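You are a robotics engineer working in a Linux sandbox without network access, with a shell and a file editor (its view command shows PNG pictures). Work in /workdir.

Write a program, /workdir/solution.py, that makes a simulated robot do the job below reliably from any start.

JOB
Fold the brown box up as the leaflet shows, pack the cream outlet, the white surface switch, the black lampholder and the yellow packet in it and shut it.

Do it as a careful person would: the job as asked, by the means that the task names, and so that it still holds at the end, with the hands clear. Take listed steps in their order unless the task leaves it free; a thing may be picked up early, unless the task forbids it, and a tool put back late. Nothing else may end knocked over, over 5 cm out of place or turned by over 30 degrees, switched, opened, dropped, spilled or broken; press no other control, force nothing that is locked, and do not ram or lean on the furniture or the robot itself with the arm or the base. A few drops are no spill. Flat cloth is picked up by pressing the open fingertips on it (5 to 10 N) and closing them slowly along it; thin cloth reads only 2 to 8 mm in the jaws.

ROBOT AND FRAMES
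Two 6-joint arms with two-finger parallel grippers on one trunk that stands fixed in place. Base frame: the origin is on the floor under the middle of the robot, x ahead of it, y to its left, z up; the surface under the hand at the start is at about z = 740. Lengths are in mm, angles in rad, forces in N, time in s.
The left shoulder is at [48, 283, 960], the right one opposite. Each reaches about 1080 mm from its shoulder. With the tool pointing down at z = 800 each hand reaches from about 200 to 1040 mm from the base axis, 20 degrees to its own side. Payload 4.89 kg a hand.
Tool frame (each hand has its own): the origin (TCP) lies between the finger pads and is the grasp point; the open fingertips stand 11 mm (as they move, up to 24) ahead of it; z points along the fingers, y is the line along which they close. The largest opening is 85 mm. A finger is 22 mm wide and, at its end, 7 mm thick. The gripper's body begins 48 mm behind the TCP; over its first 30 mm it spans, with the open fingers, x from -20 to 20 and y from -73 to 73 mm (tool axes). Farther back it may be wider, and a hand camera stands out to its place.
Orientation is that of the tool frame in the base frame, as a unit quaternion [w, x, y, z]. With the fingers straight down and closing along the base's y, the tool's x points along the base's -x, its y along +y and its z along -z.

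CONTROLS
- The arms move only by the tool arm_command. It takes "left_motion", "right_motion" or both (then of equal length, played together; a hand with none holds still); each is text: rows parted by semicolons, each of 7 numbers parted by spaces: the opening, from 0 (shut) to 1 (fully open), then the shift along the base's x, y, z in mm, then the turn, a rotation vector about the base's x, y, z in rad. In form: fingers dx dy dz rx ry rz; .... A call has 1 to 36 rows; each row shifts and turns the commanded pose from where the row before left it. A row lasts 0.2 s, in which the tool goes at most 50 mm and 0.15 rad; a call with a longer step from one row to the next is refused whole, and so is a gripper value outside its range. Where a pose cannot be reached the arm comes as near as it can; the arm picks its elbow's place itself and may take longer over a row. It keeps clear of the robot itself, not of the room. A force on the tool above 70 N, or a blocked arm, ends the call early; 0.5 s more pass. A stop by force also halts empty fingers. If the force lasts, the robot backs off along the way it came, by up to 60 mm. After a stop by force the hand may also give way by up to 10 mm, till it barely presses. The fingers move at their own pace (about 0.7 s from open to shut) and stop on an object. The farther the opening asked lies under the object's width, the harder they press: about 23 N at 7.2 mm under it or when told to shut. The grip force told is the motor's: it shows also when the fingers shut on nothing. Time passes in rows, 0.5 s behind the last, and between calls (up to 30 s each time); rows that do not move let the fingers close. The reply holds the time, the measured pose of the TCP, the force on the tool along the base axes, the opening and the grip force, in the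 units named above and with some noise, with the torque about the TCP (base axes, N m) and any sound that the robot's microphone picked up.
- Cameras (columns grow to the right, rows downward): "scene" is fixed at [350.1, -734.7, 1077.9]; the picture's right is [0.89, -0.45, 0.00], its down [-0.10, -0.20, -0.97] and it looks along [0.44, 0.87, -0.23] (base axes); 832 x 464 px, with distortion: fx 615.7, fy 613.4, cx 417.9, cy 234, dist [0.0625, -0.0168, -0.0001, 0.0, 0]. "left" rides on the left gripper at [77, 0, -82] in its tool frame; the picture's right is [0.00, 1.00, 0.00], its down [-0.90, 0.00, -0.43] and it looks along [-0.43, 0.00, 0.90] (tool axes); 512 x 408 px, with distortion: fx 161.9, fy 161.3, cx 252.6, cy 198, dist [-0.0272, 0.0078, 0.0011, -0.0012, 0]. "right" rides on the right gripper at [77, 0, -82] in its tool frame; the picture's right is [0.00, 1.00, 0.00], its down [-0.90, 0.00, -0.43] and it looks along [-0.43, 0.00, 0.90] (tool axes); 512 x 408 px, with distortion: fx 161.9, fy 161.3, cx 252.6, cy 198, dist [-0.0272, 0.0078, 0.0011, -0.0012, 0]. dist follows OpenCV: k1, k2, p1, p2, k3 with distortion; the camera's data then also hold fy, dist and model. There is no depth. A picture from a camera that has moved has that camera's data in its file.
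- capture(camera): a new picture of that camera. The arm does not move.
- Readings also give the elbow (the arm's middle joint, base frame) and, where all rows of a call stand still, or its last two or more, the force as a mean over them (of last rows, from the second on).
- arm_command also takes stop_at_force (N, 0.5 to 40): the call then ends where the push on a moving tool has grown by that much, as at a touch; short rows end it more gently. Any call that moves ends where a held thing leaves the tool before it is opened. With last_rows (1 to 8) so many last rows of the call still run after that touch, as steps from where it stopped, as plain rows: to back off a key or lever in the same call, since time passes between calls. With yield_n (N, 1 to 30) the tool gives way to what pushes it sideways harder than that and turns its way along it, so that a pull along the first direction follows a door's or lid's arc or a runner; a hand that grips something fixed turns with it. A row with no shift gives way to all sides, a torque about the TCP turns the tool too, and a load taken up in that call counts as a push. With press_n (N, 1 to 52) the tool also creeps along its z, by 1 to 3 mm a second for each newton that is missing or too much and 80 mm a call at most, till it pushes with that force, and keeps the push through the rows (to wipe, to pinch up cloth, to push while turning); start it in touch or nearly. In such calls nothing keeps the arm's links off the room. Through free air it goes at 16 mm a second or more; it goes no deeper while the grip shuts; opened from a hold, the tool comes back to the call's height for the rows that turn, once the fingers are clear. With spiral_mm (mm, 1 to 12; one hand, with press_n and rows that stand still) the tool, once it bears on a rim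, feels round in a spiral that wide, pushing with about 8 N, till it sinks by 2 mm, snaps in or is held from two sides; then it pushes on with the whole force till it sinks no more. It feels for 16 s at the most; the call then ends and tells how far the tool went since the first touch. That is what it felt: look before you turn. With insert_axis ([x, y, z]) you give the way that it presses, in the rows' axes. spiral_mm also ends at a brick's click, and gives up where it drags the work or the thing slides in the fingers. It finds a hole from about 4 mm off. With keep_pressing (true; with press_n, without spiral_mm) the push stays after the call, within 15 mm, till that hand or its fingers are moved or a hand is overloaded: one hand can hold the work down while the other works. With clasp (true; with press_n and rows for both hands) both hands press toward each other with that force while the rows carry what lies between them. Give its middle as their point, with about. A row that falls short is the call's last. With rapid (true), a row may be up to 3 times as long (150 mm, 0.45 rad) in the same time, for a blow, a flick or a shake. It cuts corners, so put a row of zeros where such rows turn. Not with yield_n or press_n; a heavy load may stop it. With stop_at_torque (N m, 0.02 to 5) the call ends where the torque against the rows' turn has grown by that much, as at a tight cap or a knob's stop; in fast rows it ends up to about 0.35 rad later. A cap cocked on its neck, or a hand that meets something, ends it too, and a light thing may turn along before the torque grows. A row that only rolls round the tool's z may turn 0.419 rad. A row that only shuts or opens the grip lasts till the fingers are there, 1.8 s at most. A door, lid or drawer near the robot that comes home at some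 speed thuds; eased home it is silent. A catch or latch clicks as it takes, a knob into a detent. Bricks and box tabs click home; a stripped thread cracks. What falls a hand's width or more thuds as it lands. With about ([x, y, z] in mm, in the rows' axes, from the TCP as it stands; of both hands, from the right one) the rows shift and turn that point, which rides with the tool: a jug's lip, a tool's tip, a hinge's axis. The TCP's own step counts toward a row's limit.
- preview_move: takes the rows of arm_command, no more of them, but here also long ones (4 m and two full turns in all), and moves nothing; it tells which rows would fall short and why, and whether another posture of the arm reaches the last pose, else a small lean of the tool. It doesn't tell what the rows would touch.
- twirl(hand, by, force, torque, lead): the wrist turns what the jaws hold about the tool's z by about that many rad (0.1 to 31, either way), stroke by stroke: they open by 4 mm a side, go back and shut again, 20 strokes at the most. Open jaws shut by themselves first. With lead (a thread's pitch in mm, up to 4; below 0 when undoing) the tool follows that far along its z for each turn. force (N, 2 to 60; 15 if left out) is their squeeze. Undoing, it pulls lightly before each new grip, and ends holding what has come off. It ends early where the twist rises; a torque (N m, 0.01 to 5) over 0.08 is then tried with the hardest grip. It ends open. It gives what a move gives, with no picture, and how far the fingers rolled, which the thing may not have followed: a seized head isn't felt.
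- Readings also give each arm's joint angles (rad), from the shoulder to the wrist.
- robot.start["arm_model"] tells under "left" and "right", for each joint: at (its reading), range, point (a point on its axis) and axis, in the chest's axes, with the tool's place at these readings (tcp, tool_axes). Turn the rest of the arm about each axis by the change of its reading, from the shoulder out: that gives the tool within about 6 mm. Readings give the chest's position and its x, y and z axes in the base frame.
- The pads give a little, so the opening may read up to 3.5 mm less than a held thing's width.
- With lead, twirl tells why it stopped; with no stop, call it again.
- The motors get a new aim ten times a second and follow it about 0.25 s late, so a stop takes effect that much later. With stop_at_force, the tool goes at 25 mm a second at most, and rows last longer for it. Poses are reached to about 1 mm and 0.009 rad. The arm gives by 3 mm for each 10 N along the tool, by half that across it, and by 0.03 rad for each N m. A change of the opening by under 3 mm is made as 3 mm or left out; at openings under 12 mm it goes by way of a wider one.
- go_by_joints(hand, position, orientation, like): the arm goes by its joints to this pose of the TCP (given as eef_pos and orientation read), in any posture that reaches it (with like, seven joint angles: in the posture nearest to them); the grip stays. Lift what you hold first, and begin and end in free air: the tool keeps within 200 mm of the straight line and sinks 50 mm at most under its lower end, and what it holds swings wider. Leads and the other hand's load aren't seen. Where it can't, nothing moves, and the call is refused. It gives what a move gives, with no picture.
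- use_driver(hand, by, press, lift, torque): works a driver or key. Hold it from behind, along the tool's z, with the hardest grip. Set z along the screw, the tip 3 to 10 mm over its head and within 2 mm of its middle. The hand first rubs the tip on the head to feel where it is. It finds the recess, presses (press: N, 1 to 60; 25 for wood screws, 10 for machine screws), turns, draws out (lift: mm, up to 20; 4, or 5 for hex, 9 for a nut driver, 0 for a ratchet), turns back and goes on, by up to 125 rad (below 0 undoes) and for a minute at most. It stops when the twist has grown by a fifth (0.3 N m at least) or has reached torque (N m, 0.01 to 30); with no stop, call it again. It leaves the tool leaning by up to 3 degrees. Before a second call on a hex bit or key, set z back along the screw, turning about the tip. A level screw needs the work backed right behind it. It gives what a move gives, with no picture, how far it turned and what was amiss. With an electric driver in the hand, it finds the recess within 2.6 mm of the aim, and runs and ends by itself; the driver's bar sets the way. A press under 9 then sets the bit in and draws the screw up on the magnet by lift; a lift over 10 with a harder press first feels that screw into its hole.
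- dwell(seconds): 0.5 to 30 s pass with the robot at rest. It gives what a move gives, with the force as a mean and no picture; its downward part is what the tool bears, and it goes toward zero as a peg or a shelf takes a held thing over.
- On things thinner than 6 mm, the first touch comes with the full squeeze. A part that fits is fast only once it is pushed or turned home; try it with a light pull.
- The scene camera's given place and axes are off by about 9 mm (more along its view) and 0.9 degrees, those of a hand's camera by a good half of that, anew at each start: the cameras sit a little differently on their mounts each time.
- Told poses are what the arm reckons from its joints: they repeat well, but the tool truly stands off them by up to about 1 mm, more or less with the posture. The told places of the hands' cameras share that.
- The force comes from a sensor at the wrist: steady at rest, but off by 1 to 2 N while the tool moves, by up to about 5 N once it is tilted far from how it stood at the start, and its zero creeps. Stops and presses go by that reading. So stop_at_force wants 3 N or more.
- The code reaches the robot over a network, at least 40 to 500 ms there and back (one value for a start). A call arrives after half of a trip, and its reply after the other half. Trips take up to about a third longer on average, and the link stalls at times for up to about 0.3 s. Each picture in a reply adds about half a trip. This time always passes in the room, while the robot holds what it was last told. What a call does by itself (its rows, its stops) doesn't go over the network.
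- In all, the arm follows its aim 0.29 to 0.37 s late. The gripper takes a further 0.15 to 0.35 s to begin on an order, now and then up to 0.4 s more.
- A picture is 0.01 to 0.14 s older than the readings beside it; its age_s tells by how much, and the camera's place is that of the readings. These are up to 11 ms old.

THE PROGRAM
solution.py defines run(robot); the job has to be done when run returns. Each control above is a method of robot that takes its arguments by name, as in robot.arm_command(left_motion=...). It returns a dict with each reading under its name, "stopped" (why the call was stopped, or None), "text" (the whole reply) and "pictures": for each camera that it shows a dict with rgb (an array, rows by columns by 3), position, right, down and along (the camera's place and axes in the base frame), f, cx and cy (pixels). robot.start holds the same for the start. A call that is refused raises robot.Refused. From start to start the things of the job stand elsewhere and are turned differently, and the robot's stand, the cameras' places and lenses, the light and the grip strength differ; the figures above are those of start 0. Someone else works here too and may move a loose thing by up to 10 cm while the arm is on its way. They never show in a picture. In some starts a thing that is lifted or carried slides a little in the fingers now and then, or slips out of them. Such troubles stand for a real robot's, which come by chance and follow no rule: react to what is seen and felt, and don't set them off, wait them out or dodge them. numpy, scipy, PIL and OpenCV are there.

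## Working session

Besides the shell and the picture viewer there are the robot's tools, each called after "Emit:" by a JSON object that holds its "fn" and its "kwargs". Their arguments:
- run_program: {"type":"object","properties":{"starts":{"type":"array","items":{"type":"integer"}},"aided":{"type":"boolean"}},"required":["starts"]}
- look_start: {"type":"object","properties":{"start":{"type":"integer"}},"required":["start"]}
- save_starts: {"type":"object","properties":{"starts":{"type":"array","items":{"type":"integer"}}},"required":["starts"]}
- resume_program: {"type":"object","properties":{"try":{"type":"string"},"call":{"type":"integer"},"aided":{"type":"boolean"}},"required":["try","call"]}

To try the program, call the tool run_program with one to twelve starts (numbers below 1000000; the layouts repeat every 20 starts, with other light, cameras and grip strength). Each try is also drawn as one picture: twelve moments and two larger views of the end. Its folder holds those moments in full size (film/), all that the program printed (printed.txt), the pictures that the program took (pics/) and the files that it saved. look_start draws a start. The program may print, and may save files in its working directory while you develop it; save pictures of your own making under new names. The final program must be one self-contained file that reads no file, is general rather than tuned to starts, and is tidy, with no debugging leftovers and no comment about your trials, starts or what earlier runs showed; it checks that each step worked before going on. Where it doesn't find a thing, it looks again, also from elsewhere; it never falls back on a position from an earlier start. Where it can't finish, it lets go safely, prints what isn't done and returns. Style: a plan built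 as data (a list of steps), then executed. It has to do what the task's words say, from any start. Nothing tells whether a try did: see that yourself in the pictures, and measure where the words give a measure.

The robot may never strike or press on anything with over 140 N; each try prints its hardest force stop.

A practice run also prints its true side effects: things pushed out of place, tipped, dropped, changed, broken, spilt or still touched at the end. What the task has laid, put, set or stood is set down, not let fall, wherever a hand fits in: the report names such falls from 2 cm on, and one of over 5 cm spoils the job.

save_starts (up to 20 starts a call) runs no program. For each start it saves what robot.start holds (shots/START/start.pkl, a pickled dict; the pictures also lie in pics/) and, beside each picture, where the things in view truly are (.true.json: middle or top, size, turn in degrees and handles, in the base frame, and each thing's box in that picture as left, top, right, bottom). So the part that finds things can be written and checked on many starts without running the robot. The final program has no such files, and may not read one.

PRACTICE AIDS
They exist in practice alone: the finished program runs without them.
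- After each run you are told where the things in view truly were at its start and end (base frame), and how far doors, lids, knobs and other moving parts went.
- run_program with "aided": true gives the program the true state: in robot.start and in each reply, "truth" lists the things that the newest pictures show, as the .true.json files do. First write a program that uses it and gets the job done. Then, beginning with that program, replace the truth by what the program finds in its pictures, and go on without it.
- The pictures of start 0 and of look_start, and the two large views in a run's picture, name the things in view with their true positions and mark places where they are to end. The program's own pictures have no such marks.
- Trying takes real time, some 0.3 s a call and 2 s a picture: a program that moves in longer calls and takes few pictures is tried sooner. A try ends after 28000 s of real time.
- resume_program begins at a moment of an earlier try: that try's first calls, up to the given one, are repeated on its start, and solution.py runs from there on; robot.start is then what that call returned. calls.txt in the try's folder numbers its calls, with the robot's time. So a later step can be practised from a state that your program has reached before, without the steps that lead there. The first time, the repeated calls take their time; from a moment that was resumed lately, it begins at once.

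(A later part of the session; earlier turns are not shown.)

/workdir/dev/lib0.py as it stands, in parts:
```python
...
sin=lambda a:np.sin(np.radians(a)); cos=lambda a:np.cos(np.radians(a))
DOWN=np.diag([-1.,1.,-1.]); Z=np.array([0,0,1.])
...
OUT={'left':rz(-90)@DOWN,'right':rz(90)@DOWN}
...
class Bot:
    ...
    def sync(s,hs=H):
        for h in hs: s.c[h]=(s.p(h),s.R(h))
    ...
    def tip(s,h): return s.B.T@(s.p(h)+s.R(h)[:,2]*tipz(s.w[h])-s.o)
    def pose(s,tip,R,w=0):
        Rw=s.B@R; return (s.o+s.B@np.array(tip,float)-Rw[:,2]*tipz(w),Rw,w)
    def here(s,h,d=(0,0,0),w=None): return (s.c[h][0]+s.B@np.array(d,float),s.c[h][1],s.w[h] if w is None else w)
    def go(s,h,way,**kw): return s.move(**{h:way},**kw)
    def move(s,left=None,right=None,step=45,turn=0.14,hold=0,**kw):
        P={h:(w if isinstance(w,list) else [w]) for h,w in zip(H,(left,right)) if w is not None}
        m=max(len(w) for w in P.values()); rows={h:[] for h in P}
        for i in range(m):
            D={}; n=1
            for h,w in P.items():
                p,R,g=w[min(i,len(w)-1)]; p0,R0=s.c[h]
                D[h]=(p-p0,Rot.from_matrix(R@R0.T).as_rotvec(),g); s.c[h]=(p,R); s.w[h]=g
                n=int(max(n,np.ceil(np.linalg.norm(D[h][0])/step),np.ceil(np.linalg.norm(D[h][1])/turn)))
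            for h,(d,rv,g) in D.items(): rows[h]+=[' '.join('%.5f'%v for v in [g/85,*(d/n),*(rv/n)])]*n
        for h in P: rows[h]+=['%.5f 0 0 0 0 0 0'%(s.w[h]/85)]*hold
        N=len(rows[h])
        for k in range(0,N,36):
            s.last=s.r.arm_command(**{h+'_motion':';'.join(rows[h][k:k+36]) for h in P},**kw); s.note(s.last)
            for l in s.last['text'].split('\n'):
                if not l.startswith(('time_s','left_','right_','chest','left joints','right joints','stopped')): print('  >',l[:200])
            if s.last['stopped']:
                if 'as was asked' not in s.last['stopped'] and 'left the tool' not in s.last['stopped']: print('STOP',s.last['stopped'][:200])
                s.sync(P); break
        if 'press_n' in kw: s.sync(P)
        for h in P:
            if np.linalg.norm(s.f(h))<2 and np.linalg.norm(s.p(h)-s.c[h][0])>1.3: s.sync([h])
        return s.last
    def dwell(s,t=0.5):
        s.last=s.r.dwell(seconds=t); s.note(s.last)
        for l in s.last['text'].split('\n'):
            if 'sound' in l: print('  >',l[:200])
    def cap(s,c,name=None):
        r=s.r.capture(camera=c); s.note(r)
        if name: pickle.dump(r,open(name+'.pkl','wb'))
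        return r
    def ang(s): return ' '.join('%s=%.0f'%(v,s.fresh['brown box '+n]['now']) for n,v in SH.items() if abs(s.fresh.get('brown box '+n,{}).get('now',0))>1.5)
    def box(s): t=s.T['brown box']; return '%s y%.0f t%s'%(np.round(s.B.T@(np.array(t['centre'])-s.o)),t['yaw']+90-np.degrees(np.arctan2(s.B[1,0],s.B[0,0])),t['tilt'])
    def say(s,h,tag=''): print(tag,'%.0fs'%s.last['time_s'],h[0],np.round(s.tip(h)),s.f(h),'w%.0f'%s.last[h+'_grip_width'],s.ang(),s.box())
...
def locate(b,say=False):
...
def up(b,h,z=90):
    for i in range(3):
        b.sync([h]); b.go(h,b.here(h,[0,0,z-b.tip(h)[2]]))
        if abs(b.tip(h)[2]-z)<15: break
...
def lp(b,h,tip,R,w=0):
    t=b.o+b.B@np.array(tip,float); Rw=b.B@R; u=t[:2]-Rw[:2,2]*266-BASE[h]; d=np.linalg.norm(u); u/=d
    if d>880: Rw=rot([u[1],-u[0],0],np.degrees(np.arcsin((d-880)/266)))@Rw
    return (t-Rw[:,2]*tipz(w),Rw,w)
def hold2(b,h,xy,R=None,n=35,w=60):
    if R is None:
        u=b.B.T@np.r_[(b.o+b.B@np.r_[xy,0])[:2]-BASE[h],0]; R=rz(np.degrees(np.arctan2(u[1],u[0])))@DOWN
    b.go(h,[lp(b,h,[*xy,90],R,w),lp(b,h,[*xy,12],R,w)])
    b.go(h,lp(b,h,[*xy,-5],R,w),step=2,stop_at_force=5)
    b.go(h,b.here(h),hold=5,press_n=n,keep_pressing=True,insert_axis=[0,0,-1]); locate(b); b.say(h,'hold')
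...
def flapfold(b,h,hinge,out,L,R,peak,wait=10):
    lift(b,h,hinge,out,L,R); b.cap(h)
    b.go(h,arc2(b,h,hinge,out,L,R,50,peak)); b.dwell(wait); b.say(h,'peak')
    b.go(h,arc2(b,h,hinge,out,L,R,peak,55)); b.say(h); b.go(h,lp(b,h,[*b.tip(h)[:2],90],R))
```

```bash
cd /workdir && grep -v "stops so far" runs/026_start0/printed.txt | head -22 | cut -c1-220; python - <<'EOF'
import pickle
s=pickle.load(open('shots/0/start.pkl','rb'))
import pprint; pprint.pprint(s['arm_model'],width=200,compact=True)
EOF
sed -i "s/if not l.startswith(('time_s',/if not l.startswith(('stops so','time_s',/" dev/lib0.py
```

```text
box [577.2 220.8] -0.7
STOP stopped in row 5 (left hand): the force on the tool passed its limit at 92 N (the readings are from after the stop) (hand on the other arm); the commanded pose is now the measured one
hold 304s r [182. -45.   2.] [-6.2 -6.4 33.4] w65 F=89 T=92 I=87 Ls=90 Lb=88 Rb=88 [-0.  0.  2.] y-0 t0
lift z-0.1 e1.9 [-0.8 10.4  3. ]
peak 331s l [245.  71.  13.] [-1.   1.3  4. ] w0 I=87 Ls=90 Rs=90 Lb=88 Rb=88 Lw=159 [2. 2. 2.] y-1 t0
 334s l [245. 123.  23.] [ 0.1 -0.2 -0.3] w0 I=87 Ls=90 Rs=90 Lb=88 Rb=88 Lw=95 [2. 2. 2.] y-1 t0
  > left hand out of reach, approached as far as the arm can: row 12 (row 12: joint 6 at its end (1 is at the shoulder); short by 1.0 mm and 0.07 rad)
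lift z0.1 e3.0 [ 0.4  0.  -0.4]
  > left hand out of reach, approached as far as the arm can: row 1 (row 1: joint 6 at its end (1 is at the shoulder); short by 8.0 mm and 0.052 rad)
peak 364s l [326.  36.  26.] [ 0.6 -0.2  0. ] w0 I=87 Ls=90 Rs=90 Lb=88 Rb=88 Lw=95 flap=4 [2. 2. 2.] y-1 t0
  > left hand out of reach, approached as far as the arm can: row 1 (row 1: joint 6 at its end (1 is at the shoulder); short by 11.0 mm and 0.017 rad)
 365s l [306.  35.  21.] [ 0.1 -0.2  0. ] w0 I=87 Ls=90 Rs=90 Lb=88 Rb=88 Lw=95 flap=4 [2. 2. 2.] y-1 t0
  > left hand out of reach, approached as far as the arm can: row 2 (row 2: joint 6 at its end (1 is at the shoulder); short by 35.0 mm and 0.052 rad)
hold 378s l [223.  47.   1.] [-5.   2.1 33.2] w64 Ls=90 Rs=90 Lb=88 Rb=88 Lw=95 flap=4 [-0. -0.  2.] y-0 t0
lift z-0.1 e-0.3 [ -1.3 -10.7   4. ]
peak 405s r [195. -71.  15.] [ 0.5 -0.5  3.4] w0 Ls=89 Rs=89 Lb=88 Rb=88 Lw=95 Rw=154 flap=4 [ 1. -0.  2.] y-0 t0
 408s r [ 195. -123.   24.] [ 0.2  0.6 -0.2] w0 Ls=89 Rs=89 Lb=88 Rb=88 Lw=95 Rw=92 flap=4 [ 1. -0.  2.] y-0 t0
 412s l [222.  46.  90.] [ 0.4 -0.1  0.4] w59 Ls=89 Rs=89 Lb=88 Rb=88 Lw=95 Rw=92 flap=4 [ 1. -0.  2.] y-0 t0
{'left': {'at': [0.08622, -0.06894, 0.0, 1.80694, 1.738, 1.56923, 0.08814],
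          'axis': [[0.0, 0.0, -1.0], [0.086, 0.9963, 0.0], [0.0, 0.0, 0.0], [0.086, 0.9963, 0.0], [-0.086, -0.9963, 0.0], [0.9963, -0.086, -0.0001], [0.0002, 0.0015, 1.0]],
          'point': [[60.0, 420.0, 0.0], [48.1, 282.5, 0.0], [48.1, 282.5, 0.0], [30.3, 415.5, 424.0], [415.4, 382.3, 358.7], [404.4, 255.8, 358.7], [504.0, 247.0, 258.7]],
          'range': [[-2.96706, 2.96706], [-1.65806, 1.95477], [0.0, 0.0], [0.03491, 2.86234], [-1.15192, 4.76475], [-2.96706, 2.96706], [-3.05433, 3.05433]],
          'slides': [False, False, False, False, False, False, False],
          'tcp': [504.0, 246.8, 116.7],
          'tool_axes': [[-1.0, -0.0021, 0.0002], [-0.0021, 1.0, -0.0015], [-0.0002, -0.0015, -1.0]]},
 'right': {'at': [0.07348, 0.35186, 0.0, 1.42716, 1.77936, 1.5708, 0.0733],
           'axis': [[0.0, 0.0, 1.0], [-0.0734, 0.9973, 0.0], [0.0, 0.0, 0.0], [-0.0734, 0.9973, 0.0], [0.0734, -0.9973, 0.0], [-0.9973, -0.0734, -0.0002], [0.0002, 0.0001, -1.0]],
           'point': [[60.0, -420.0, 0.0], [49.9, -282.4, 0.0], [49.9, -282.4, 0.0], [205.6, -402.3, 398.9], [588.1, -374.1, 317.9], [578.8, -247.5, 317.9], [678.5, -240.1, 217.9]],
           'range': [[-2.96706, 2.96706], [-1.65806, 1.95477], [0.0, 0.0], [0.03491, 2.86234], [-1.15192, 4.76475], [-2.96706, 2.96706], [-3.05433, 3.05433]],
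           'slides': [False, False, False, False, False, False, False],
           'tcp': [678.5, -240.1, 75.8],
           'tool_axes': [[-1.0, -0.0001, -0.0002], [-0.0001, 1.0, 0.0001], [0.0002, 0.0001, -1.0]]}}
```

```bash
cd /workdir
tail -1 runs/026_start0/calls.txt; cat > dev/e3.py <<'EOF'
def run(robot):
    b=Bot(robot); locate(b); b.cap('scene'); locate(b,True)
    b.go('left',b.pose([300,100,90],OUT['left'])); b.go('left',lp(b,'left',[345,40,90],DOWN))
    hold2(b,'right',(165,-45))
    flapfold(b,'left',(283.6,35),(1,0),41.2,DOWN,172)
    up(b,'right'); b.cap('scene'); b.cap('left'); b.say('left')
EOF
cat dev/lib0.py dev/e3.py > solution.py
```

```text
197 412.3 s capture
```

Emit:
{"fn": "resume_program", "kwargs": {"try": "026_start0", "call": 197, "aided": true}}

```text
start 0: the program ran to its end; ended at 459 s after 20 calls; force stops 1, the hardest at 92 N; side effects: none; picture: runs/027_start0/film.png
truly, at the start (base frame, mm): brown box middle [719.0, 238.0, 741.0], turned -98.0 degrees; cream outlet middle [730.0, -35.0, 765.0], turned -90.0 degrees; brown box inside top [721.0, 238.0, 743.0], turned -98.0 degrees; white surface switch middle [730.0, -127.0, 763.0], turned -90.0 degrees; black lampholder middle [625.0, -35.0, 766.0], turned -90.0 degrees; yellow packet middle [625.0, -127.0, 761.0], turned -90.0 degrees; small black board middle [680.0, -80.0, 745.0], turned -90.0 degrees; brown box inner wall middle [559.0, 262.0, 741.0], turned to -0.0 degrees (shut 90.0, open 0.0); card box leaflet middle [946.0, -180.0, 873.0], turned -88.0 degrees; brown box wall top middle [586.0, 258.0, 741.0], turned to -0.0 degrees (shut 90.0, open 0.0); brown box front wall middle [614.0, 254.0, 741.0], turned to -0.0 degrees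 (shut 90.0, open 0.0); brown box right front ear middle [596.0, 139.0, 741.0], turned to -0.0 degrees (shut 90.0, open 0.0); brown box left front ear middle [630.0, 368.0, 741.0], turned to -0.0 degrees (shut 90.0, open 0.0); white face plate middle [790.0, -495.0, 757.0], turned -90.0 degrees; brown box right side middle [702.0, 123.0, 741.0], turned to 0.0 degrees (shut 90.0, open 0.0); brown box left side middle [736.0, 353.0, 741.0], turned to 0.0 degrees (shut 90.0, open 0.0)
truly, at the end (base frame, mm): brown box middle [578.0, 222.0, 742.0], turned -91.0 degrees; cream outlet middle [730.0, -35.0, 765.0], turned -90.0 degrees; brown box inside top [580.0, 222.0, 743.0], turned -91.0 degrees; white surface switch middle [730.0, -127.0, 763.0], turned -90.0 degrees; black lampholder middle [625.0, -35.0, 766.0], turned -90.0 degrees; yellow packet middle [625.0, -127.0, 761.0], turned -90.0 degrees; brown box lid flap middle [858.0, 216.0, 761.0], turned to 102.2 degrees (shut 90.0, open 0.0); brown box right lid wing middle [787.0, 128.0, 760.0], turned to 82.7 degrees (shut 90.0, open 0.0); brown box right back ear middle [656.0, 156.0, 766.0], turned to 88.4 degrees (shut 90.0, open 0.0); brown box lid middle [786.0, 218.0, 741.0], turned to 0.1 degrees (shut 90.0, open 0.0); brown box back wall middle [685.0, 220.0, 742.0], turned to -0.1 degrees (shut 90.0, open 0.0); brown box left lid wing middle [791.0, 303.0, 760.0], turned to 95.0 degrees (shut 90.0, open 0.0); brown box left back ear middle [659.0, 285.0, 766.0], turned to 88.0 degrees (shut 90.0, open 0.0); brown box right side middle [576.0, 131.0, 766.0], turned to 89.4 degrees (shut 90.0, open 0.0); brown box left side middle [580.0, 314.0, 766.0], turned to 89.4 degrees (shut 90.0, open 0.0);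 brown box wall top middle [500.0, 224.0, 790.0], turned to 91.7 degrees (shut 90.0, open 0.0)
truly, parts that move: brown box inner wall turns from 90 (shut) to 0 (open) degrees: -0 at the start, -0 to 87.4 on the way, 87.4 at the end; brown box wall top turns from 90 (shut) to 0 (open) degrees: -0 at the start, -0 to 91.8 on the way, 91.7 at the end; brown box front wall turns from 90 (shut) to 0 (open) degrees: -0 at the start, -0 to 89.4 on the way, 89.4 at the end; brown box right front ear turns from 90 (shut) to 0 (open) degrees: -0 at the start, -0 to 89.6 on the way, 89.6 at the end; brown box left front ear turns from 90 (shut) to 0 (open) degrees: -0 at the start, -0 to -0 on the way, -0 at the end; brown box right side turns from 90 (shut) to 0 (open) degrees: 0 at the start, 0 to 89.5 on the way, 89.4 at the end; brown box left side turns from 90 (shut) to 0 (open) degrees: 0 at the start, 0 to 89.5 on the way, 89.4 at the end; brown box right back ear turns from 90 (shut) to 0 (open) degrees: 88.5 at the start, 88.4 to 88.5 on the way, 88.4 at the end
box [578.6 223.2] -1.9
hold 425s r [165. -44.   2.] [-6.7 -3.9 33.6] w66 Ls=89 Rs=89 Rf=90 Lb=88 Rb=88 Lw=95 Rw=84 flap=4 [0. 0. 2.] y-0 t0
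lift z-0.1 e-0.0 [ 4.5 -0.9 -0.7]
peak 452s l [265.  35.   8.] [ 0.2 -0.5  3.6] w0 Ls=89 Rs=89 Rf=90 Lb=88 Rb=88 Lw=95 Rw=83 flap=170 [-1. -1.  2.] y1 t0
 455s l [319.  35.  23.] [0.1 0.2 0.7] w0 Ls=89 Rs=89 Rf=90 Lb=88 Rb=88 Lw=95 Rw=83 flap=102 [-1. -1.  2.] y1 t0
 459s l [320.  35.  87.] [ 0.3 -0.1  0.3] w0 T=92 Ls=89 Rs=89 Lb=88 Rb=88 Lw=95 Rw=83 flap=102 [-1. -1.  2.] y1 t0
```

```bash
cd /workdir && tail -1 runs/027_start0/calls.txt; cat > dev/e3.py <<'EOF'
def run(robot):
    b=Bot(robot); locate(b); b.cap('scene'); locate(b,True); h='left'; y=20
    b.go('left',lp(b,'left',[310,y,90],DOWN))
    hold2(b,'right',(0,-20),OUT['right'])
    hx=81.5; L=203.5; R=DOWN
    b.go(h,[lp(b,h,[hx+L+21,y,8],R)]); b.go(h,lp(b,h,[hx+L+21,y,-4],R),step=2,stop_at_force=4); z=b.tip(h)[2]
    b.go(h,lp(b,h,[hx+L+3,y,z],R),step=1,stop_at_force=4); e=b.tip(h)[0]-hx-L; print('e',e)
    P=lambda a,d:lp(b,h,[hx+e+(L-d)*cos(a),y,z+(L-d)*sin(a)],R)
    b.go(h,[P(0,2.5),P(0,2.5)]+[P(a,2.5) for a in (2,4,7,10,15)],step=5); b.say(h)
    for a in (25,35,45,55):
        b.go(h,[P(a-5,3),P(a,3)],step=10); b.say(h)
    b.go('right',b.here('right')); up(b,'right'); b.go('right',b.pose([-90,-20,90],OUT['right'])); 
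    b.say(h); b.cap('scene')
EOF
cat dev/lib0.py dev/e3.py > solution.py
```

```text
217 459.4 s capture
```

Emit:
{"fn": "resume_program", "kwargs": {"try": "027_start0", "call": 217, "aided": true}}

```text
start 0: the program ran to its end; ended at 492 s after 18 calls; force stops 0; side effects: none; picture: runs/028_start0/film.png
truly, at the start (base frame, mm): brown box middle [719.0, 238.0, 741.0], turned -98.0 degrees; cream outlet middle [730.0, -35.0, 765.0], turned -90.0 degrees; brown box inside top [721.0, 238.0, 743.0], turned -98.0 degrees; white surface switch middle [730.0, -127.0, 763.0], turned -90.0 degrees; black lampholder middle [625.0, -35.0, 766.0], turned -90.0 degrees; yellow packet middle [625.0, -127.0, 761.0], turned -90.0 degrees; small black board middle [680.0, -80.0, 745.0], turned -90.0 degrees; brown box inner wall middle [559.0, 262.0, 741.0], turned to -0.0 degrees (shut 90.0, open 0.0); card box leaflet middle [946.0, -180.0, 873.0], turned -88.0 degrees; brown box wall top middle [586.0, 258.0, 741.0], turned to -0.0 degrees (shut 90.0, open 0.0); brown box front wall middle [614.0, 254.0, 741.0], turned to -0.0 degrees (shut 90.0, open 0.0); brown box right front ear middle [596.0, 139.0, 741.0], turned to -0.0 degrees (shut 90.0, open 0.0); brown box left front ear middle [630.0, 368.0, 741.0], turned to -0.0 degrees (shut 90.0, open 0.0); white face plate middle [790.0, -495.0, 757.0], turned -90.0 degrees; brown box right side middle [702.0, 123.0, 741.0], turned to 0.0 degrees (shut 90.0, open 0.0); brown box left side middle [736.0, 353.0, 741.0], turned to 0.0 degrees (shut 90.0, open 0.0)
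truly, at the end (base frame, mm): brown box middle [560.0, 221.0, 741.0], turned -91.0 degrees; cream outlet middle [730.0, -35.0, 765.0], turned -90.0 degrees; brown box inside top [561.0, 221.0, 743.0], turned -91.0 degrees; white surface switch middle [730.0, -127.0, 763.0], turned -90.0 degrees; black lampholder middle [625.0, -35.0, 766.0], turned -90.0 degrees; yellow packet middle [625.0, -127.0, 761.0], turned -90.0 degrees; brown box wall top middle [481.0, 221.0, 790.0], turned to 91.7 degrees (shut 90.0, open 0.0); brown box inner wall middle [485.0, 221.0, 766.0], turned to 87.4 degrees (shut 90.0, open 0.0); brown box front wall middle [478.0, 221.0, 766.0], turned to 89.4 degrees (shut 90.0, open 0.0); brown box right front ear middle [481.0, 159.0, 766.0], turned to 89.6 degrees (shut 90.0, open 0.0); brown box lid flap middle [825.0, 218.0, 814.0], turned to 102.0 degrees (shut 90.0, open 0.0); brown box right side middle [559.0, 129.0, 766.0], turned to 89.4 degrees (shut 90.0, open 0.0); brown box left lid wing middle [761.0, 304.0, 793.0], turned to 95.0 degrees (shut 90.0, open 0.0); brown box lid middle [762.0, 219.0, 774.0], turned to 6.0 degrees (shut 90.0, open 0.0); brown box left side middle [560.0, 312.0, 766.0], turned to 89.4 degrees (shut 90.0, open 0.0); brown box right lid wing middle [759.0, 129.0, 793.0], turned to 82.7 degrees (shut 90.0, open 0.0)
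truly, parts that move: brown box inner wall turns from 90 (shut) to 0 (open) degrees: -0 at the start, -0 to 87.4 on the way, 87.4 at the end; brown box wall top turns from 90 (shut) to 0 (open) degrees: -0 at the start, -0 to 91.7 on the way, 91.7 at the end; brown box front wall turns from 90 (shut) to 0 (open) degrees: -0 at the start, -0 to 89.4 on the way, 89.4 at the end; brown box right front ear turns from 90 (shut) to 0 (open) degrees: -0 at the start, -0 to 89.6 on the way, 89.6 at the end; brown box left front ear turns from 90 (shut) to 0 (open) degrees: -0 at the start, -0 to -0 on the way, -0 at the end; brown box right side turns from 90 (shut) to 0 (open) degrees: 0 at the start, 0 to 89.4 on the way, 89.4 at the end; brown box left side turns from 90 (shut) to 0 (open) degrees: 0 at the start, 0 to 89.4 on the way, 89.4 at the end; brown box left lid wing turns from 90 (shut) to 0 (open) degrees: 95.1 at the start, 95 to 95.1 on the way, 95 at the end
box [578.1 222.4] -1.1
hold 468s r [  1. -20.   0.] [-5.5 -9.5 34.9] w67 F=89 T=92 I=87 Ls=89 Rs=89 Rf=90 Lb=88 Rb=88 flap=102 [-0. -0.  1.] y0 t0
e 11.188902776774512
 481s l [288.  20.  52.] [6.1 0.6 1.2] w0 F=89 T=92 I=87 Ls=89 Rs=89 Rf=90 Rb=88 B=8 lid=10 flap=102 [-0.  1.  1.] y0 t0
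 482s l [276.  20.  85.] [5.1 0.3 0.8] w0 F=89 T=92 I=87 Ls=89 Rs=89 Rf=90 Rb=88 B=14 lid=15 flap=102 [-0.  1.  1.] y0 t0
 484s l [257.  20. 115.] [2.9 0.6 0.1] w0 F=89 T=92 I=87 Ls=89 Rs=89 Rf=90 Rb=88 B=20 lid=20 flap=102 [-0.  1.  1.] y0 t0
 485s l [235.  20. 142.] [ 2.4 -0.6  0.6] w0 F=89 T=92 I=87 Ls=89 Rs=89 Rf=90 Rb=88 B=29 lid=21 flap=102 [1. 1. 1.] y0 t0
 487s l [208.  20. 164.] [ 1.7 -0.6  0. ] w0 F=89 T=92 I=87 Ls=89 Rs=89 Rf=90 Rb=88 B=37 lid=23 flap=102 [1. 1. 1.] y0 t0
 492s l [209.  20. 164.] [ 0.3 -0.5  0.4] w0 F=89 T=92 I=87 Ls=89 Rs=89 Rf=90 lid=6 Lw=95 Rw=83 flap=102 [-18.  -2.   1.] y0 t0
```

```bash
cd /workdir && tail -1 runs/028_start0/calls.txt; cat > dev/e3.py <<'EOF'
def run(robot):
    b=Bot(robot); locate(b); b.cap('scene'); locate(b,True); h='left'; y=20; R=DOWN
    b.go(h,b.pose([300,y,150],R))
    b.go('right',b.pose([-80,-20,100],ry(-15)@DOWN,60)); b.go('right',b.pose([-80,-20,62],ry(-15)@DOWN,60))
    b.go('right',b.pose([-80,-20,45],ry(-15)@DOWN,60),step=2,stop_at_force=5)
    b.go('right',b.here('right'),hold=5,press_n=20,keep_pressing=True,insert_axis=[0,0,-1]); b.say('right'); b.cap('scene')
    P=lambda a:lp(b,h,[81.5+202*cos(a)+12,y,202*sin(a)-15],R)
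    b.go(h,lp(b,h,[300,y,65],R)); 
    for a in (25,35,45,55,65,75,85):
        b.go(h,[P(a-5),P(a)],step=10); b.say(h)
    P=lambda a,r=135:b.pose([81.5+r*cos(a)+11+1.35*sin(a),y,50.65+r*sin(a)-1.35*cos(a)],R)
    for a in (95,110,125,135,145,155):
        b.go(h,[P(a-5),P(a)],step=10); b.say(h)
    b.cap('scene'); b.cap('right')
    up(b,'right',75); b.go('right',b.pose([-150,-150,120],DOWN)); b.say(h)
    for a in (162,167,172,176,180):
        b.go(h,P(a),step=5); b.say(h)
    b.go(h,b.here(h),hold=5,press_n=15); b.say(h); b.cap('scene')
    up(b,h,130); b.cap('scene'); b.say(h); b.dwell(20); b.cap('scene'); b.say(h)
EOF
cat dev/lib0.py dev/e3.py > solution.py
```

```text
235 491.7 s capture
```

Emit:
{"fn": "resume_program", "kwargs": {"try": "028_start0", "call": 235, "aided": true}}

```text
start 0: the program ran to its end; ended at 559 s after 37 calls; force stops 0; side effects: none; picture: runs/029_start0/film.png
truly, at the start (base frame, mm): brown box middle [719.0, 238.0, 741.0], turned -98.0 degrees; cream outlet middle [730.0, -35.0, 765.0], turned -90.0 degrees; brown box inside top [721.0, 238.0, 743.0], turned -98.0 degrees; white surface switch middle [730.0, -127.0, 763.0], turned -90.0 degrees; black lampholder middle [625.0, -35.0, 766.0], turned -90.0 degrees; yellow packet middle [625.0, -127.0, 761.0], turned -90.0 degrees; small black board middle [680.0, -80.0, 745.0], turned -90.0 degrees; brown box inner wall middle [559.0, 262.0, 741.0], turned to -0.0 degrees (shut 90.0, open 0.0); card box leaflet middle [946.0, -180.0, 873.0], turned -88.0 degrees; brown box wall top middle [586.0, 258.0, 741.0], turned to -0.0 degrees (shut 90.0, open 0.0); brown box front wall middle [614.0, 254.0, 741.0], turned to -0.0 degrees (shut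 90.0, open 0.0); brown box right front ear middle [596.0, 139.0, 741.0], turned to -0.0 degrees (shut 90.0, open 0.0); brown box left front ear middle [630.0, 368.0, 741.0], turned to -0.0 degrees (shut 90.0, open 0.0); white face plate middle [790.0, -495.0, 757.0], turned -90.0 degrees; brown box right side middle [702.0, 123.0, 741.0], turned to 0.0 degrees (shut 90.0, open 0.0); brown box left side middle [736.0, 353.0, 741.0], turned to 0.0 degrees (shut 90.0, open 0.0)
truly, at the end (base frame, mm): brown box middle [560.0, 221.0, 741.0], turned -91.0 degrees; cream outlet middle [730.0, -35.0, 765.0], turned -90.0 degrees; brown box inside top [561.0, 221.0, 743.0], turned -91.0 degrees; white surface switch middle [730.0, -127.0, 763.0], turned -90.0 degrees; black lampholder middle [625.0, -35.0, 766.0], turned -90.0 degrees; yellow packet middle [625.0, -127.0, 761.0], turned -90.0 degrees; brown box wall top middle [481.0, 222.0, 790.0], turned to 91.7 degrees (shut 90.0, open 0.0); brown box front wall middle [478.0, 222.0, 766.0], turned to 89.4 degrees (shut 90.0, open 0.0); brown box left side middle [560.0, 313.0, 766.0], turned to 89.4 degrees (shut 90.0, open 0.0); brown box right front ear middle [481.0, 159.0, 766.0], turned to 89.6 degrees (shut 90.0, open 0.0); brown box right side middle [559.0, 129.0, 766.0], turned to 89.4 degrees (shut 90.0, open 0.0); brown box left back ear middle [639.0, 285.0, 766.0], turned to 87.8 degrees (shut 90.0, open 0.0); brown box right back ear middle [638.0, 156.0, 766.0], turned to 88.1 degrees (shut 90.0, open 0.0); brown box back wall middle [666.0, 220.0, 745.0], turned to 8.6 degrees (shut 90.0, open 0.0); brown box left lid wing middle [754.0, 305.0, 801.0], turned to 95.0 degrees (shut 90.0, open 0.0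); brown box lid middle [759.0, 219.0, 782.0], turned to 17.4 degrees (shut 90.0, open 0.0)
truly, parts that move: brown box inner wall turns from 90 (shut) to 0 (open) degrees: -0 at the start, -0 to 87.4 on the way, 87.4 at the end; brown box wall top turns from 90 (shut) to 0 (open) degrees: -0 at the start, -0 to 91.7 on the way, 91.7 at the end; brown box front wall turns from 90 (shut) to 0 (open) degrees: -0 at the start, -0 to 89.8 on the way, 89.4 at the end; brown box right front ear turns from 90 (shut) to 0 (open) degrees: -0 at the start, -0 to 89.7 on the way, 89.6 at the end; brown box left front ear turns from 90 (shut) to 0 (open) degrees: -0 at the start, -0 to -0 on the way, -0 at the end; brown box right side turns from 90 (shut) to 0 (open) degrees: 0 at the start, 0 to 89.4 on the way, 89.4 at the end; brown box left side turns from 90 (shut) to 0 (open) degrees: 0 at the start, 0 to 89.4 on the way, 89.4 at the end; brown box lid flap turns from 90 (shut) to 0 (open) degrees: 102.2 at the start, 101.8 to 102.2 on the way, 101.8 at the end
=102 [-1.  1.  2.] y1 t0
 514s l [110.  20. 187.] [0.9 0.  0.2] w0 F=90 T=92 I=87 Ls=89 Rs=89 Rf=90 Lb=88 Rb=88 Lw=95 flap=102 [-1.  1.  1.] y1 t0
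 516s l [ 81.  20. 186.] [0.8 0.  0.2] w0 F=90 T=92 I=87 Ls=89 Rs=89 Rf=90 Lb=88 Rb=88 B=9 Lw=95 [-1.  1.  1.] y1 t0
 518s l [ 48.  20. 178.] [ 0.5 -0.1  0.6] w0 F=90 T=92 I=87 Ls=89 Rs=89 Rf=90 Lb=88 Rb=88 B=9 Lw=95 [-1.  1.  1.] y-0 t0
 519s l [ 17.  20. 162.] [ 0.7 -0.3  0.5] w0 F=90 T=92 I=87 Ls=89 Rs=89 Rf=90 Lb=88 Rb=88 B=9 Lw=95 [-1.  1.  1.] y-0 t0
 521s l [ -1.  20. 148.] [ 0.6 -0.7  0.7] w0 F=90 T=92 I=87 Ls=89 Rs=89 Rf=90 Lb=88 Rb=88 B=9 Lw=95 [-1.  1.  1.] y-0 t0
  > left hand out of reach, approached as far as the arm can: row 4 (row 4: the arm would meet the other arm; short by 6.0 mm and 0.0 rad)
 522s l [-12.  19. 135.] [ 0.6 -0.1  0.6] w0 F=90 T=92 I=87 Ls=89 Rs=89 Rf=90 Lb=88 Rb=88 B=9 Lw=95 [-1.  1.  1.] y-0 t0
  > left hand out of reach, approached as far as the arm can: row 1 (row 1: the arm would meet the other arm; short by 7.0 mm and 0.0 rad)
 523s l [-12.  20. 135.] [ 0.6 -0.1  0.5] w0 F=90 T=92 I=87 Ls=89 Rs=89 Rf=90 Lb=88 Rb=88 B=9 Lw=95 [-1.  1.  1.] y-0 t0
  > right hand out of reach, approached as far as the arm can: row 1 (row 1: the arm would meet the other arm; short by 14.0 mm and 0.0 rad)
  > right hand out of reach, approached as far as the arm can: row 1 (row 1: the arm would meet the other arm; short by 11.0 mm and 0.0 rad)
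 527s l [-11.  20. 135.] [ 0.7 -0.3  0.6] w0 F=89 T=92 Ls=89 Rs=89 Lb=88 Rb=88 B=9 lid=17 Lw=95 Rw=83 [0. 1. 1.] y-0 t0
 530s l [-35.  20.  94.] [ 0.4 -0.2  0.8] w0 F=89 T=92 Ls=89 Rs=89 Lb=88 Rb=88 B=9 lid=17 Lw=95 Rw=83 [0. 1. 1.] y-0 t0
 531s l [-39.  21.  82.] [ 0.7 -0.3  0.3] w0 F=89 T=92 Ls=89 Rs=89 Lb=88 Rb=88 B=9 lid=17 Lw=95 Rw=83 [0. 1. 1.] y-0 t0
 532s l [-41.  21.  70.] [0.3 0.2 0.7] w0 F=89 T=92 Ls=89 Rs=89 Lb=88 Rb=88 B=9 lid=17 Lw=95 Rw=83 [0. 1. 1.] y-0 t0
 533s l [-42.  21.  61.] [0.2 0.  0.8] w0 F=89 T=92 Ls=89 Rs=89 Lb=88 Rb=88 B=9 lid=17 Lw=95 Rw=83 [0. 1. 1.] y-0 t0
 534s l [-42.  20.  51.] [ 0.4 -0.4  0.5] w0 F=89 T=92 Ls=89 Rs=89 Lb=88 Rb=88 B=9 lid=17 Lw=95 Rw=83 [0. 1. 1.] y-0 t0
 536s l [-43.  20.  23.] [0.4 0.2 0.9] w0 F=89 T=92 Ls=89 Rs=89 Lb=88 Rb=88 B=9 lid=17 Lw=95 Rw=83 [0. 1. 1.] y-0 t0
 538s l [-43.  20. 130.] [ 0.3 -0.2  0.1] w0 F=89 T=92 Ls=89 Rs=89 Rf=90 Lb=88 Rb=88 B=9 lid=17 Lw=95 [0. 1. 1.] y-0 t0
 558s l [-43.  20. 130.] [ 0.3 -0.1  0.1] w0 F=89 T=92 Ls=89 Rs=89 Rf=90 Lb=88 Rb=88 B=9 lid=17 Lw=95 [0. 1. 1.] y-0 t0
```

```bash
cd /workdir; cat > dev/e3.py <<'EOF'
def run(robot):
    b=Bot(robot); locate(b); b.cap('scene'); locate(b,True); h='left'; y=50
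    b.go('left',lp(b,'left',[310,y,90],DOWN))
    hold2(b,'right',(-30,-35),OUT['right'],w=50)
    hx=81.5; L=203.5; R=DOWN
    b.go(h,[lp(b,h,[hx+L+21,y,8],R)]); b.go(h,lp(b,h,[hx+L+21,y,-4],R),step=2,stop_at_force=4); z=b.tip(h)[2]
    b.go(h,lp(b,h,[hx+L+3,y,z],R),step=1,stop_at_force=4); e=b.tip(h)[0]-hx-L
    P=lambda a,d:lp(b,h,[hx+e+(L-d)*cos(a),y,z+(L-d)*sin(a)],R)
    b.go(h,[P(0,2.5),P(0,2.5)]+[P(a,2.5) for a in (2,4,7,10,15)],step=5)
    b.go(h,[P(a,3) for a in range(20,61,5)],step=10); b.cap('scene'); b.say(h)
    for a,d in ((75,8),(90,15),(100,15),(108,15)):
        b.go(h,[P(a-5,d),P(a,d)],step=10); b.cap('scene'); b.say(h)
    b.dwell(8)
    b.go(h,[P(a,15) for a in (100,90,80,70,60,50)],step=15);  b.go(h,lp(b,h,[240,y,150],R)); b.cap('scene'); b.say(h)
    up(b,'right'); b.cap('scene'); b.say(h)
EOF
sed -i "s/def ang(s): return ' '.join('%s=%.0f'%(v,s.fresh\['brown box '+n\]\['now'\]) for n,v in SH.items() if /def ang(s): return ' '.join('%s=%.0f'%(v,s.fresh['brown box '+n]['now']) for n,v in SH.items() if v in getattr(s,'show',SH.values()) and /" dev/lib0.py; sed -i "s/b=Bot(robot);/b=Bot(robot); b.show=['B','lid','Lw','Rw','flap','Lb','Rb'];/" dev/e3.py
cat dev/lib0.py dev/e3.py > solution.py
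```

```text
(no output)
```

Emit:
{"fn": "resume_program", "kwargs": {"try": "027_start0", "call": 217, "aided": true}}

```text
start 0: the program ran to its end; ended at 506 s after 26 calls; force stops 0; side effects: none; picture: runs/030_start0/film.png
truly, at the start (base frame, mm): brown box middle [719.0, 238.0, 741.0], turned -98.0 degrees; cream outlet middle [730.0, -35.0, 765.0], turned -90.0 degrees; brown box inside top [721.0, 238.0, 743.0], turned -98.0 degrees; white surface switch middle [730.0, -127.0, 763.0], turned -90.0 degrees; black lampholder middle [625.0, -35.0, 766.0], turned -90.0 degrees; yellow packet middle [625.0, -127.0, 761.0], turned -90.0 degrees; small black board middle [680.0, -80.0, 745.0], turned -90.0 degrees; brown box inner wall middle [559.0, 262.0, 741.0], turned to -0.0 degrees (shut 90.0, open 0.0); card box leaflet middle [946.0, -180.0, 873.0], turned -88.0 degrees; brown box wall top middle [586.0, 258.0, 741.0], turned to -0.0 degrees (shut 90.0, open 0.0); brown box front wall middle [614.0, 254.0, 741.0], turned to -0.0 degrees (shut 90.0, open 0.0); brown box right front ear middle [596.0, 139.0, 741.0], turned to -0.0 degrees (shut 90.0, open 0.0); brown box left front ear middle [630.0, 368.0, 741.0], turned to -0.0 degrees (shut 90.0, open 0.0); white face plate middle [790.0, -495.0, 757.0], turned -90.0 degrees; brown box right side middle [702.0, 123.0, 741.0], turned to 0.0 degrees (shut 90.0, open 0.0); brown box left side middle [736.0, 353.0, 741.0], turned to 0.0 degrees (shut 90.0, open 0.0)
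truly, at the end (base frame, mm): brown box middle [578.0, 222.0, 742.0], turned -91.0 degrees; cream outlet middle [730.0, -35.0, 765.0], turned -90.0 degrees; brown box inside top [579.0, 222.0, 743.0], turned -91.0 degrees; white surface switch middle [730.0, -127.0, 763.0], turned -90.0 degrees; black lampholder middle [625.0, -35.0, 766.0], turned -90.0 degrees; yellow packet middle [625.0, -127.0, 761.0], turned -90.0 degrees; brown box wall top middle [499.0, 224.0, 790.0], turned to 94.9 degrees (shut 90.0, open 0.0); brown box lid flap middle [828.0, 218.0, 841.0], turned to 101.9 degrees (shut 90.0, open 0.0); brown box inner wall middle [503.0, 224.0, 766.0], turned to 84.6 degrees (shut 90.0, open 0.0); brown box front wall middle [496.0, 224.0, 766.0], turned to 89.5 degrees (shut 90.0, open 0.0); brown box right side middle [576.0, 131.0, 766.0], turned to 89.8 degrees (shut 90.0, open 0.0); brown box left lid wing middle [770.0, 304.0, 807.0], turned to 95.0 degrees (shut 90.0, open 0.0); brown box right back ear middle [656.0, 157.0, 766.0], turned to 88.4 degrees (shut 90.0, open 0.0); brown box lid middle [774.0, 219.0, 789.0], turned to 15.6 degrees (shut 90.0, open 0.0); brown box left side middle [579.0, 314.0, 766.0], turned to 89.8 degrees (shut 90.0, open 0.0); brown box left back ear middle [658.0, 285.0, 766.0], turned to 88.0 degrees (shut 90.0, open 0.0)
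truly, parts that move: brown box inner wall turns from 90 (shut) to 0 (open) degrees: -0 at the start, -0 to 87.4 on the way, 84.6 at the end; brown box wall top turns from 90 (shut) to 0 (open) degrees: -0 at the start, -0 to 94.9 on the way, 94.9 at the end; brown box front wall turns from 90 (shut) to 0 (open) degrees: -0 at the start, -0 to 90.5 on the way, 89.5 at the end; brown box right front ear turns from 90 (shut) to 0 (open) degrees: -0 at the start, -0 to 90.4 on the way, 90.4 at the end; brown box left front ear turns from 90 (shut) to 0 (open) degrees: -0 at the start, -0 to -0 on the way, -0 at the end; brown box right side turns from 90 (shut) to 0 (open) degrees: 0 at the start, 0 to 89.8 on the way, 89.8 at the end; brown box left side turns from 90 (shut) to 0 (open) degrees: 0 at the start, 0 to 89.8 on the way, 89.8 at the end; brown box lid flap turns from 90 (shut) to 0 (open) degrees: 102.2 at the start, 101.9 to 102.2 on the way, 101.9 at the end
box [578.1 222.4] -1.1
hold 468s r [-28. -33.   8.] [-0.2 -4.3 33.4] w53 Rb=88 Lw=95 flap=102 [-0. -0.  2.] y0 t0
 482s l [194.  50. 173.] [ 1.7 -0.3  0.2] w0 Rb=88 B=43 lid=21 Lw=95 flap=102 [-0.  1.  2.] y0 t0
 485s l [144.  50. 189.] [ 1.3 -0.3  0.7] w0 Rb=88 B=45 lid=38 Lw=95 flap=102 [-0.  1.  2.] y0 t0
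 487s l [ 94.  50. 188.] [1.5 0.3 0.8] w0 Rb=88 B=48 lid=54 Lw=95 flap=102 [-0.  1.  2.] y0 t0
 488s l [ 59.  50. 184.] [ 0.6 -0.3  0.3] w0 Lb=88 Rb=88 B=13 lid=16 Lw=95 [-0.  1.  1.] y0 t0
 490s l [ 34.  50. 180.] [ 1.  -0.2  0.6] w0 Lb=88 Rb=88 B=13 lid=16 Lw=95 [-0.  1.  1.] y0 t0
 504s l [240.  50. 151.] [ 0.3 -0.1  0.1] w0 Rb=88 B=13 lid=16 Lw=95 flap=102 [-0.  1.  1.] y0 t0
 506s l [240.  51. 151.] [0.2 0.1 0.3] w0 Lb=88 Rb=88 lid=16 Lw=95 flap=102 [-0. -0.  2.] y0 t0
```

```bash
cd /workdir; cat > dev/e3.py <<'EOF'
def run(robot):
    b=Bot(robot); b.show=['B','lid','Lw','Rw','flap','Lb','Rb']; locate(b); b.cap('scene'); locate(b,True); h='left'
    b.go('left',lp(b,'left',[260,87.5,100],ry(20)@DOWN,30))
    hold2(b,'right',(0,-45),OUT['right'],w=50)
    G=lambda a,w,back=0:b.pose(np.array([81.5,87.5,1.35])+ry(-a)@(np.array([130,0,16])+ry(20)@Z*back),ry(20-a)@DOWN,w)
    b.go(h,[G(0,30,50),G(0,30)]); b.go(h,G(0,0),hold=5); b.say(h)
    for a in (30,60,90):
        b.go(h,[G(x,0) for x in np.linspace(a-30,a,7)[1:]],turn=0.06); b.cap('scene'); b.say(h)
    b.dwell(10)
    b.go(h,[G(x,0) for x in np.linspace(90,56,7)[1:]],turn=0.06); b.go(h,G(56,30),hold=5); b.go(h,G(56,30,60)); b.go(h,b.pose([130,150,230],DOWN)); b.cap('scene'); b.say(h)
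    up(b,'right'); b.cap('scene'); b.say(h)
EOF
cat dev/lib0.py dev/e3.py > solution.py
```

```text
(no output)
```

Emit:
{"fn": "resume_program", "kwargs": {"try": "027_start0", "call": 217, "aided": true}}

```text
start 0: the program ran to its end; ended at 503 s after 22 calls; force stops 0; side effects: none; picture: runs/031_start0/film.png
truly, at the start (base frame, mm): brown box middle [719.0, 238.0, 741.0], turned -98.0 degrees; cream outlet middle [730.0, -35.0, 765.0], turned -90.0 degrees; brown box inside top [721.0, 238.0, 743.0], turned -98.0 degrees; white surface switch middle [730.0, -127.0, 763.0], turned -90.0 degrees; black lampholder middle [625.0, -35.0, 766.0], turned -90.0 degrees; yellow packet middle [625.0, -127.0, 761.0], turned -90.0 degrees; small black board middle [680.0, -80.0, 745.0], turned -90.0 degrees; brown box inner wall middle [559.0, 262.0, 741.0], turned to -0.0 degrees (shut 90.0, open 0.0); card box leaflet middle [946.0, -180.0, 873.0], turned -88.0 degrees; brown box wall top middle [586.0, 258.0, 741.0], turned to -0.0 degrees (shut 90.0, open 0.0); brown box front wall middle [614.0, 254.0, 741.0], turned to -0.0 degrees (shut 90.0, open 0.0); brown box right front ear middle [596.0, 139.0, 741.0], turned to -0.0 degrees (shut 90.0, open 0.0); brown box left front ear middle [630.0, 368.0, 741.0], turned to -0.0 degrees (shut 90.0, open 0.0); white face plate middle [790.0, -495.0, 757.0], turned -90.0 degrees; brown box right side middle [702.0, 123.0, 741.0], turned to 0.0 degrees (shut 90.0, open 0.0); brown box left side middle [736.0, 353.0, 741.0], turned to 0.0 degrees (shut 90.0, open 0.0)
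truly, at the end (base frame, mm): brown box middle [579.0, 223.0, 741.0], turned -91.0 degrees; cream outlet middle [730.0, -35.0, 765.0], turned -90.0 degrees; brown box inside top [581.0, 223.0, 743.0], turned -91.0 degrees; white surface switch middle [730.0, -127.0, 763.0], turned -90.0 degrees; black lampholder middle [625.0, -35.0, 766.0], turned -90.0 degrees; yellow packet middle [625.0, -127.0, 761.0], turned -90.0 degrees; brown box right side middle [577.0, 131.0, 766.0], turned to 89.4 degrees (shut 90.0, open 0.0); brown box wall top middle [501.0, 225.0, 790.0], turned to 91.7 degrees (shut 90.0, open 0.0); brown box right front ear middle [499.0, 162.0, 766.0], turned to 89.6 degrees (shut 90.0, open 0.0); brown box right back ear middle [656.0, 157.0, 766.0], turned to 88.5 degrees (shut 90.0, open 0.0); brown box inner wall middle [504.0, 225.0, 766.0], turned to 87.4 degrees (shut 90.0, open 0.0); brown box front wall middle [497.0, 225.0, 766.0], turned to 89.4 degrees (shut 90.0, open 0.0); brown box back wall middle [679.0, 221.0, 758.0], turned to 40.5 degrees (shut 90.0, open 0.0); brown box left back ear middle [660.0, 285.0, 766.0], turned to 88.1 degrees (shut 90.0, open 0.0); brown box left side middle [581.0, 315.0, 766.0], turned to 89.4 degrees (shut 90.0, open 0.0); brown box left lid wing middle [748.0, 306.0, 839.0], turned to 90.8 degrees (shut 90.0, open 0.0)
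truly, parts that move: brown box inner wall turns from 90 (shut) to 0 (open) degrees: -0 at the start, -0 to 87.4 on the way, 87.4 at the end; brown box wall top turns from 90 (shut) to 0 (open) degrees: -0 at the start, -0 to 91.7 on the way, 91.7 at the end; brown box front wall turns from 90 (shut) to 0 (open) degrees: -0 at the start, -0 to 89.4 on the way, 89.4 at the end; brown box right front ear turns from 90 (shut) to 0 (open) degrees: -0 at the start, -0 to 89.6 on the way, 89.6 at the end; brown box left front ear turns from 90 (shut) to 0 (open) degrees: -0 at the start, -0 to -0 on the way, -0 at the end; brown box right side turns from 90 (shut) to 0 (open) degrees: 0 at the start, 0 to 89.4 on the way, 89.4 at the end; brown box left side turns from 90 (shut) to 0 (open) degrees: 0 at the start, 0 to 89.4 on the way, 89.4 at the end; brown box lid flap turns from 90 (shut) to 0 (open) degrees: 102.2 at the start, 102.2 to 102.3 on the way, 102.3 at the end
box [578.1 222.4] -1.1
hold 467s r [  2. -45.   2.] [-4.2 -7.5 35.3] w54 Lb=88 Rb=88 Lw=95 flap=102 [-0. -0.  1.] y0 t0
 471s l [211.  88.  18.] [0.7 1.5 0.3] w3 Rb=88 Lw=91 flap=102 [-0. -0.  1.] y0 t0
 474s l [186.  88.  79.] [ 1.9  2.7 -2.8] w3 Rb=88 B=27 lid=4 Lw=90 flap=102 [ 1. -0.  1.] y0 t0
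 478s l [132.  88. 122.] [ 0.9  3.6 -2.7] w3 Rb=88 B=58 lid=4 Lw=91 flap=102 [ 1. -0.  1.] y0 t0
 481s l [ 65.  88. 131.] [ 1.5  3.8 -5.4] w3 Rb=90 B=89 lid=2 Lw=91 flap=102 [1. 1. 1.] y0 t0
 500s l [129. 150. 231.] [ 0.3 -0.4  0.3] w0 Lb=88 Rb=88 B=40 Lw=91 [1. 1. 1.] y0 t0
 502s l [130. 150. 230.] [ 0.3 -0.5  0.8] w0 Lb=88 Rb=88 B=40 Lw=91 [1. 1. 1.] y0 t0
```

```bash
cd /workdir && tail -1 runs/031_start0/calls.txt; cat > dev/e3.py <<'EOF'
def run(robot):
    b=Bot(robot); b.show=['B','lid','Lw','Rw','flap','Lb','Rb']; locate(b); b.cap('scene'); locate(b,True); h='left'; y=55; R=DOWN
    b.go(h,lp(b,h,[290,y,220],R)); HR=ry(-15)@DOWN
    b.go('right',b.pose([-80,-45,100],HR,50)); b.go('right',b.pose([-80,-45,62],HR,50))
    b.go('right',b.pose([-80,-45,45],HR,50),step=2,stop_at_force=5)
    b.go('right',b.here('right'),hold=5,press_n=20,keep_pressing=True,insert_axis=[0,0,-1]); b.say('right'); b.cap('scene')
    P=lambda a:lp(b,h,[81.5+202*cos(a)+12,y,202*sin(a)-20],R)
    b.go(h,lp(b,h,[290,y,100],R)); 
    for a in (55,70,85):
        b.go(h,[P(a-15),P(a-10),P(a-5),P(a)],step=10); b.cap('scene'); b.say(h)
    P=lambda a,r=130:b.pose([81.5+r*cos(a)+11+1.35*sin(a),y,50.65+r*sin(a)-1.35*cos(a)],R)
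    for a in (95,110,125,135,145,155):
        b.go(h,[P(a-5),P(a)],step=10); b.cap('scene'); b.say(h)
    b.cap('right')
    b.sync(); b.go('right',b.here('right',[-10,-10,25])); b.sync(); b.go('right',b.pose([-150,-150,120],DOWN)); b.say(h)
    for a in (162,167,172,176,180):
        b.go(h,P(a),step=5); b.cap('scene'); b.say(h)
    b.go(h,b.here(h),hold=5,press_n=15); b.dwell(10); b.say(h); b.cap('scene')
    b.sync(); b.go(h,b.here(h,[0,0,20]),step=3);  b.cap('scene'); b.say(h)
    b.sync(); b.go(h,b.here(h,[20,0,60]),step=5); b.dwell(20); b.cap('scene'); b.say(h)
EOF
cat dev/lib0.py dev/e3.py > solution.py
```

```text
239 502.6 s capture
```

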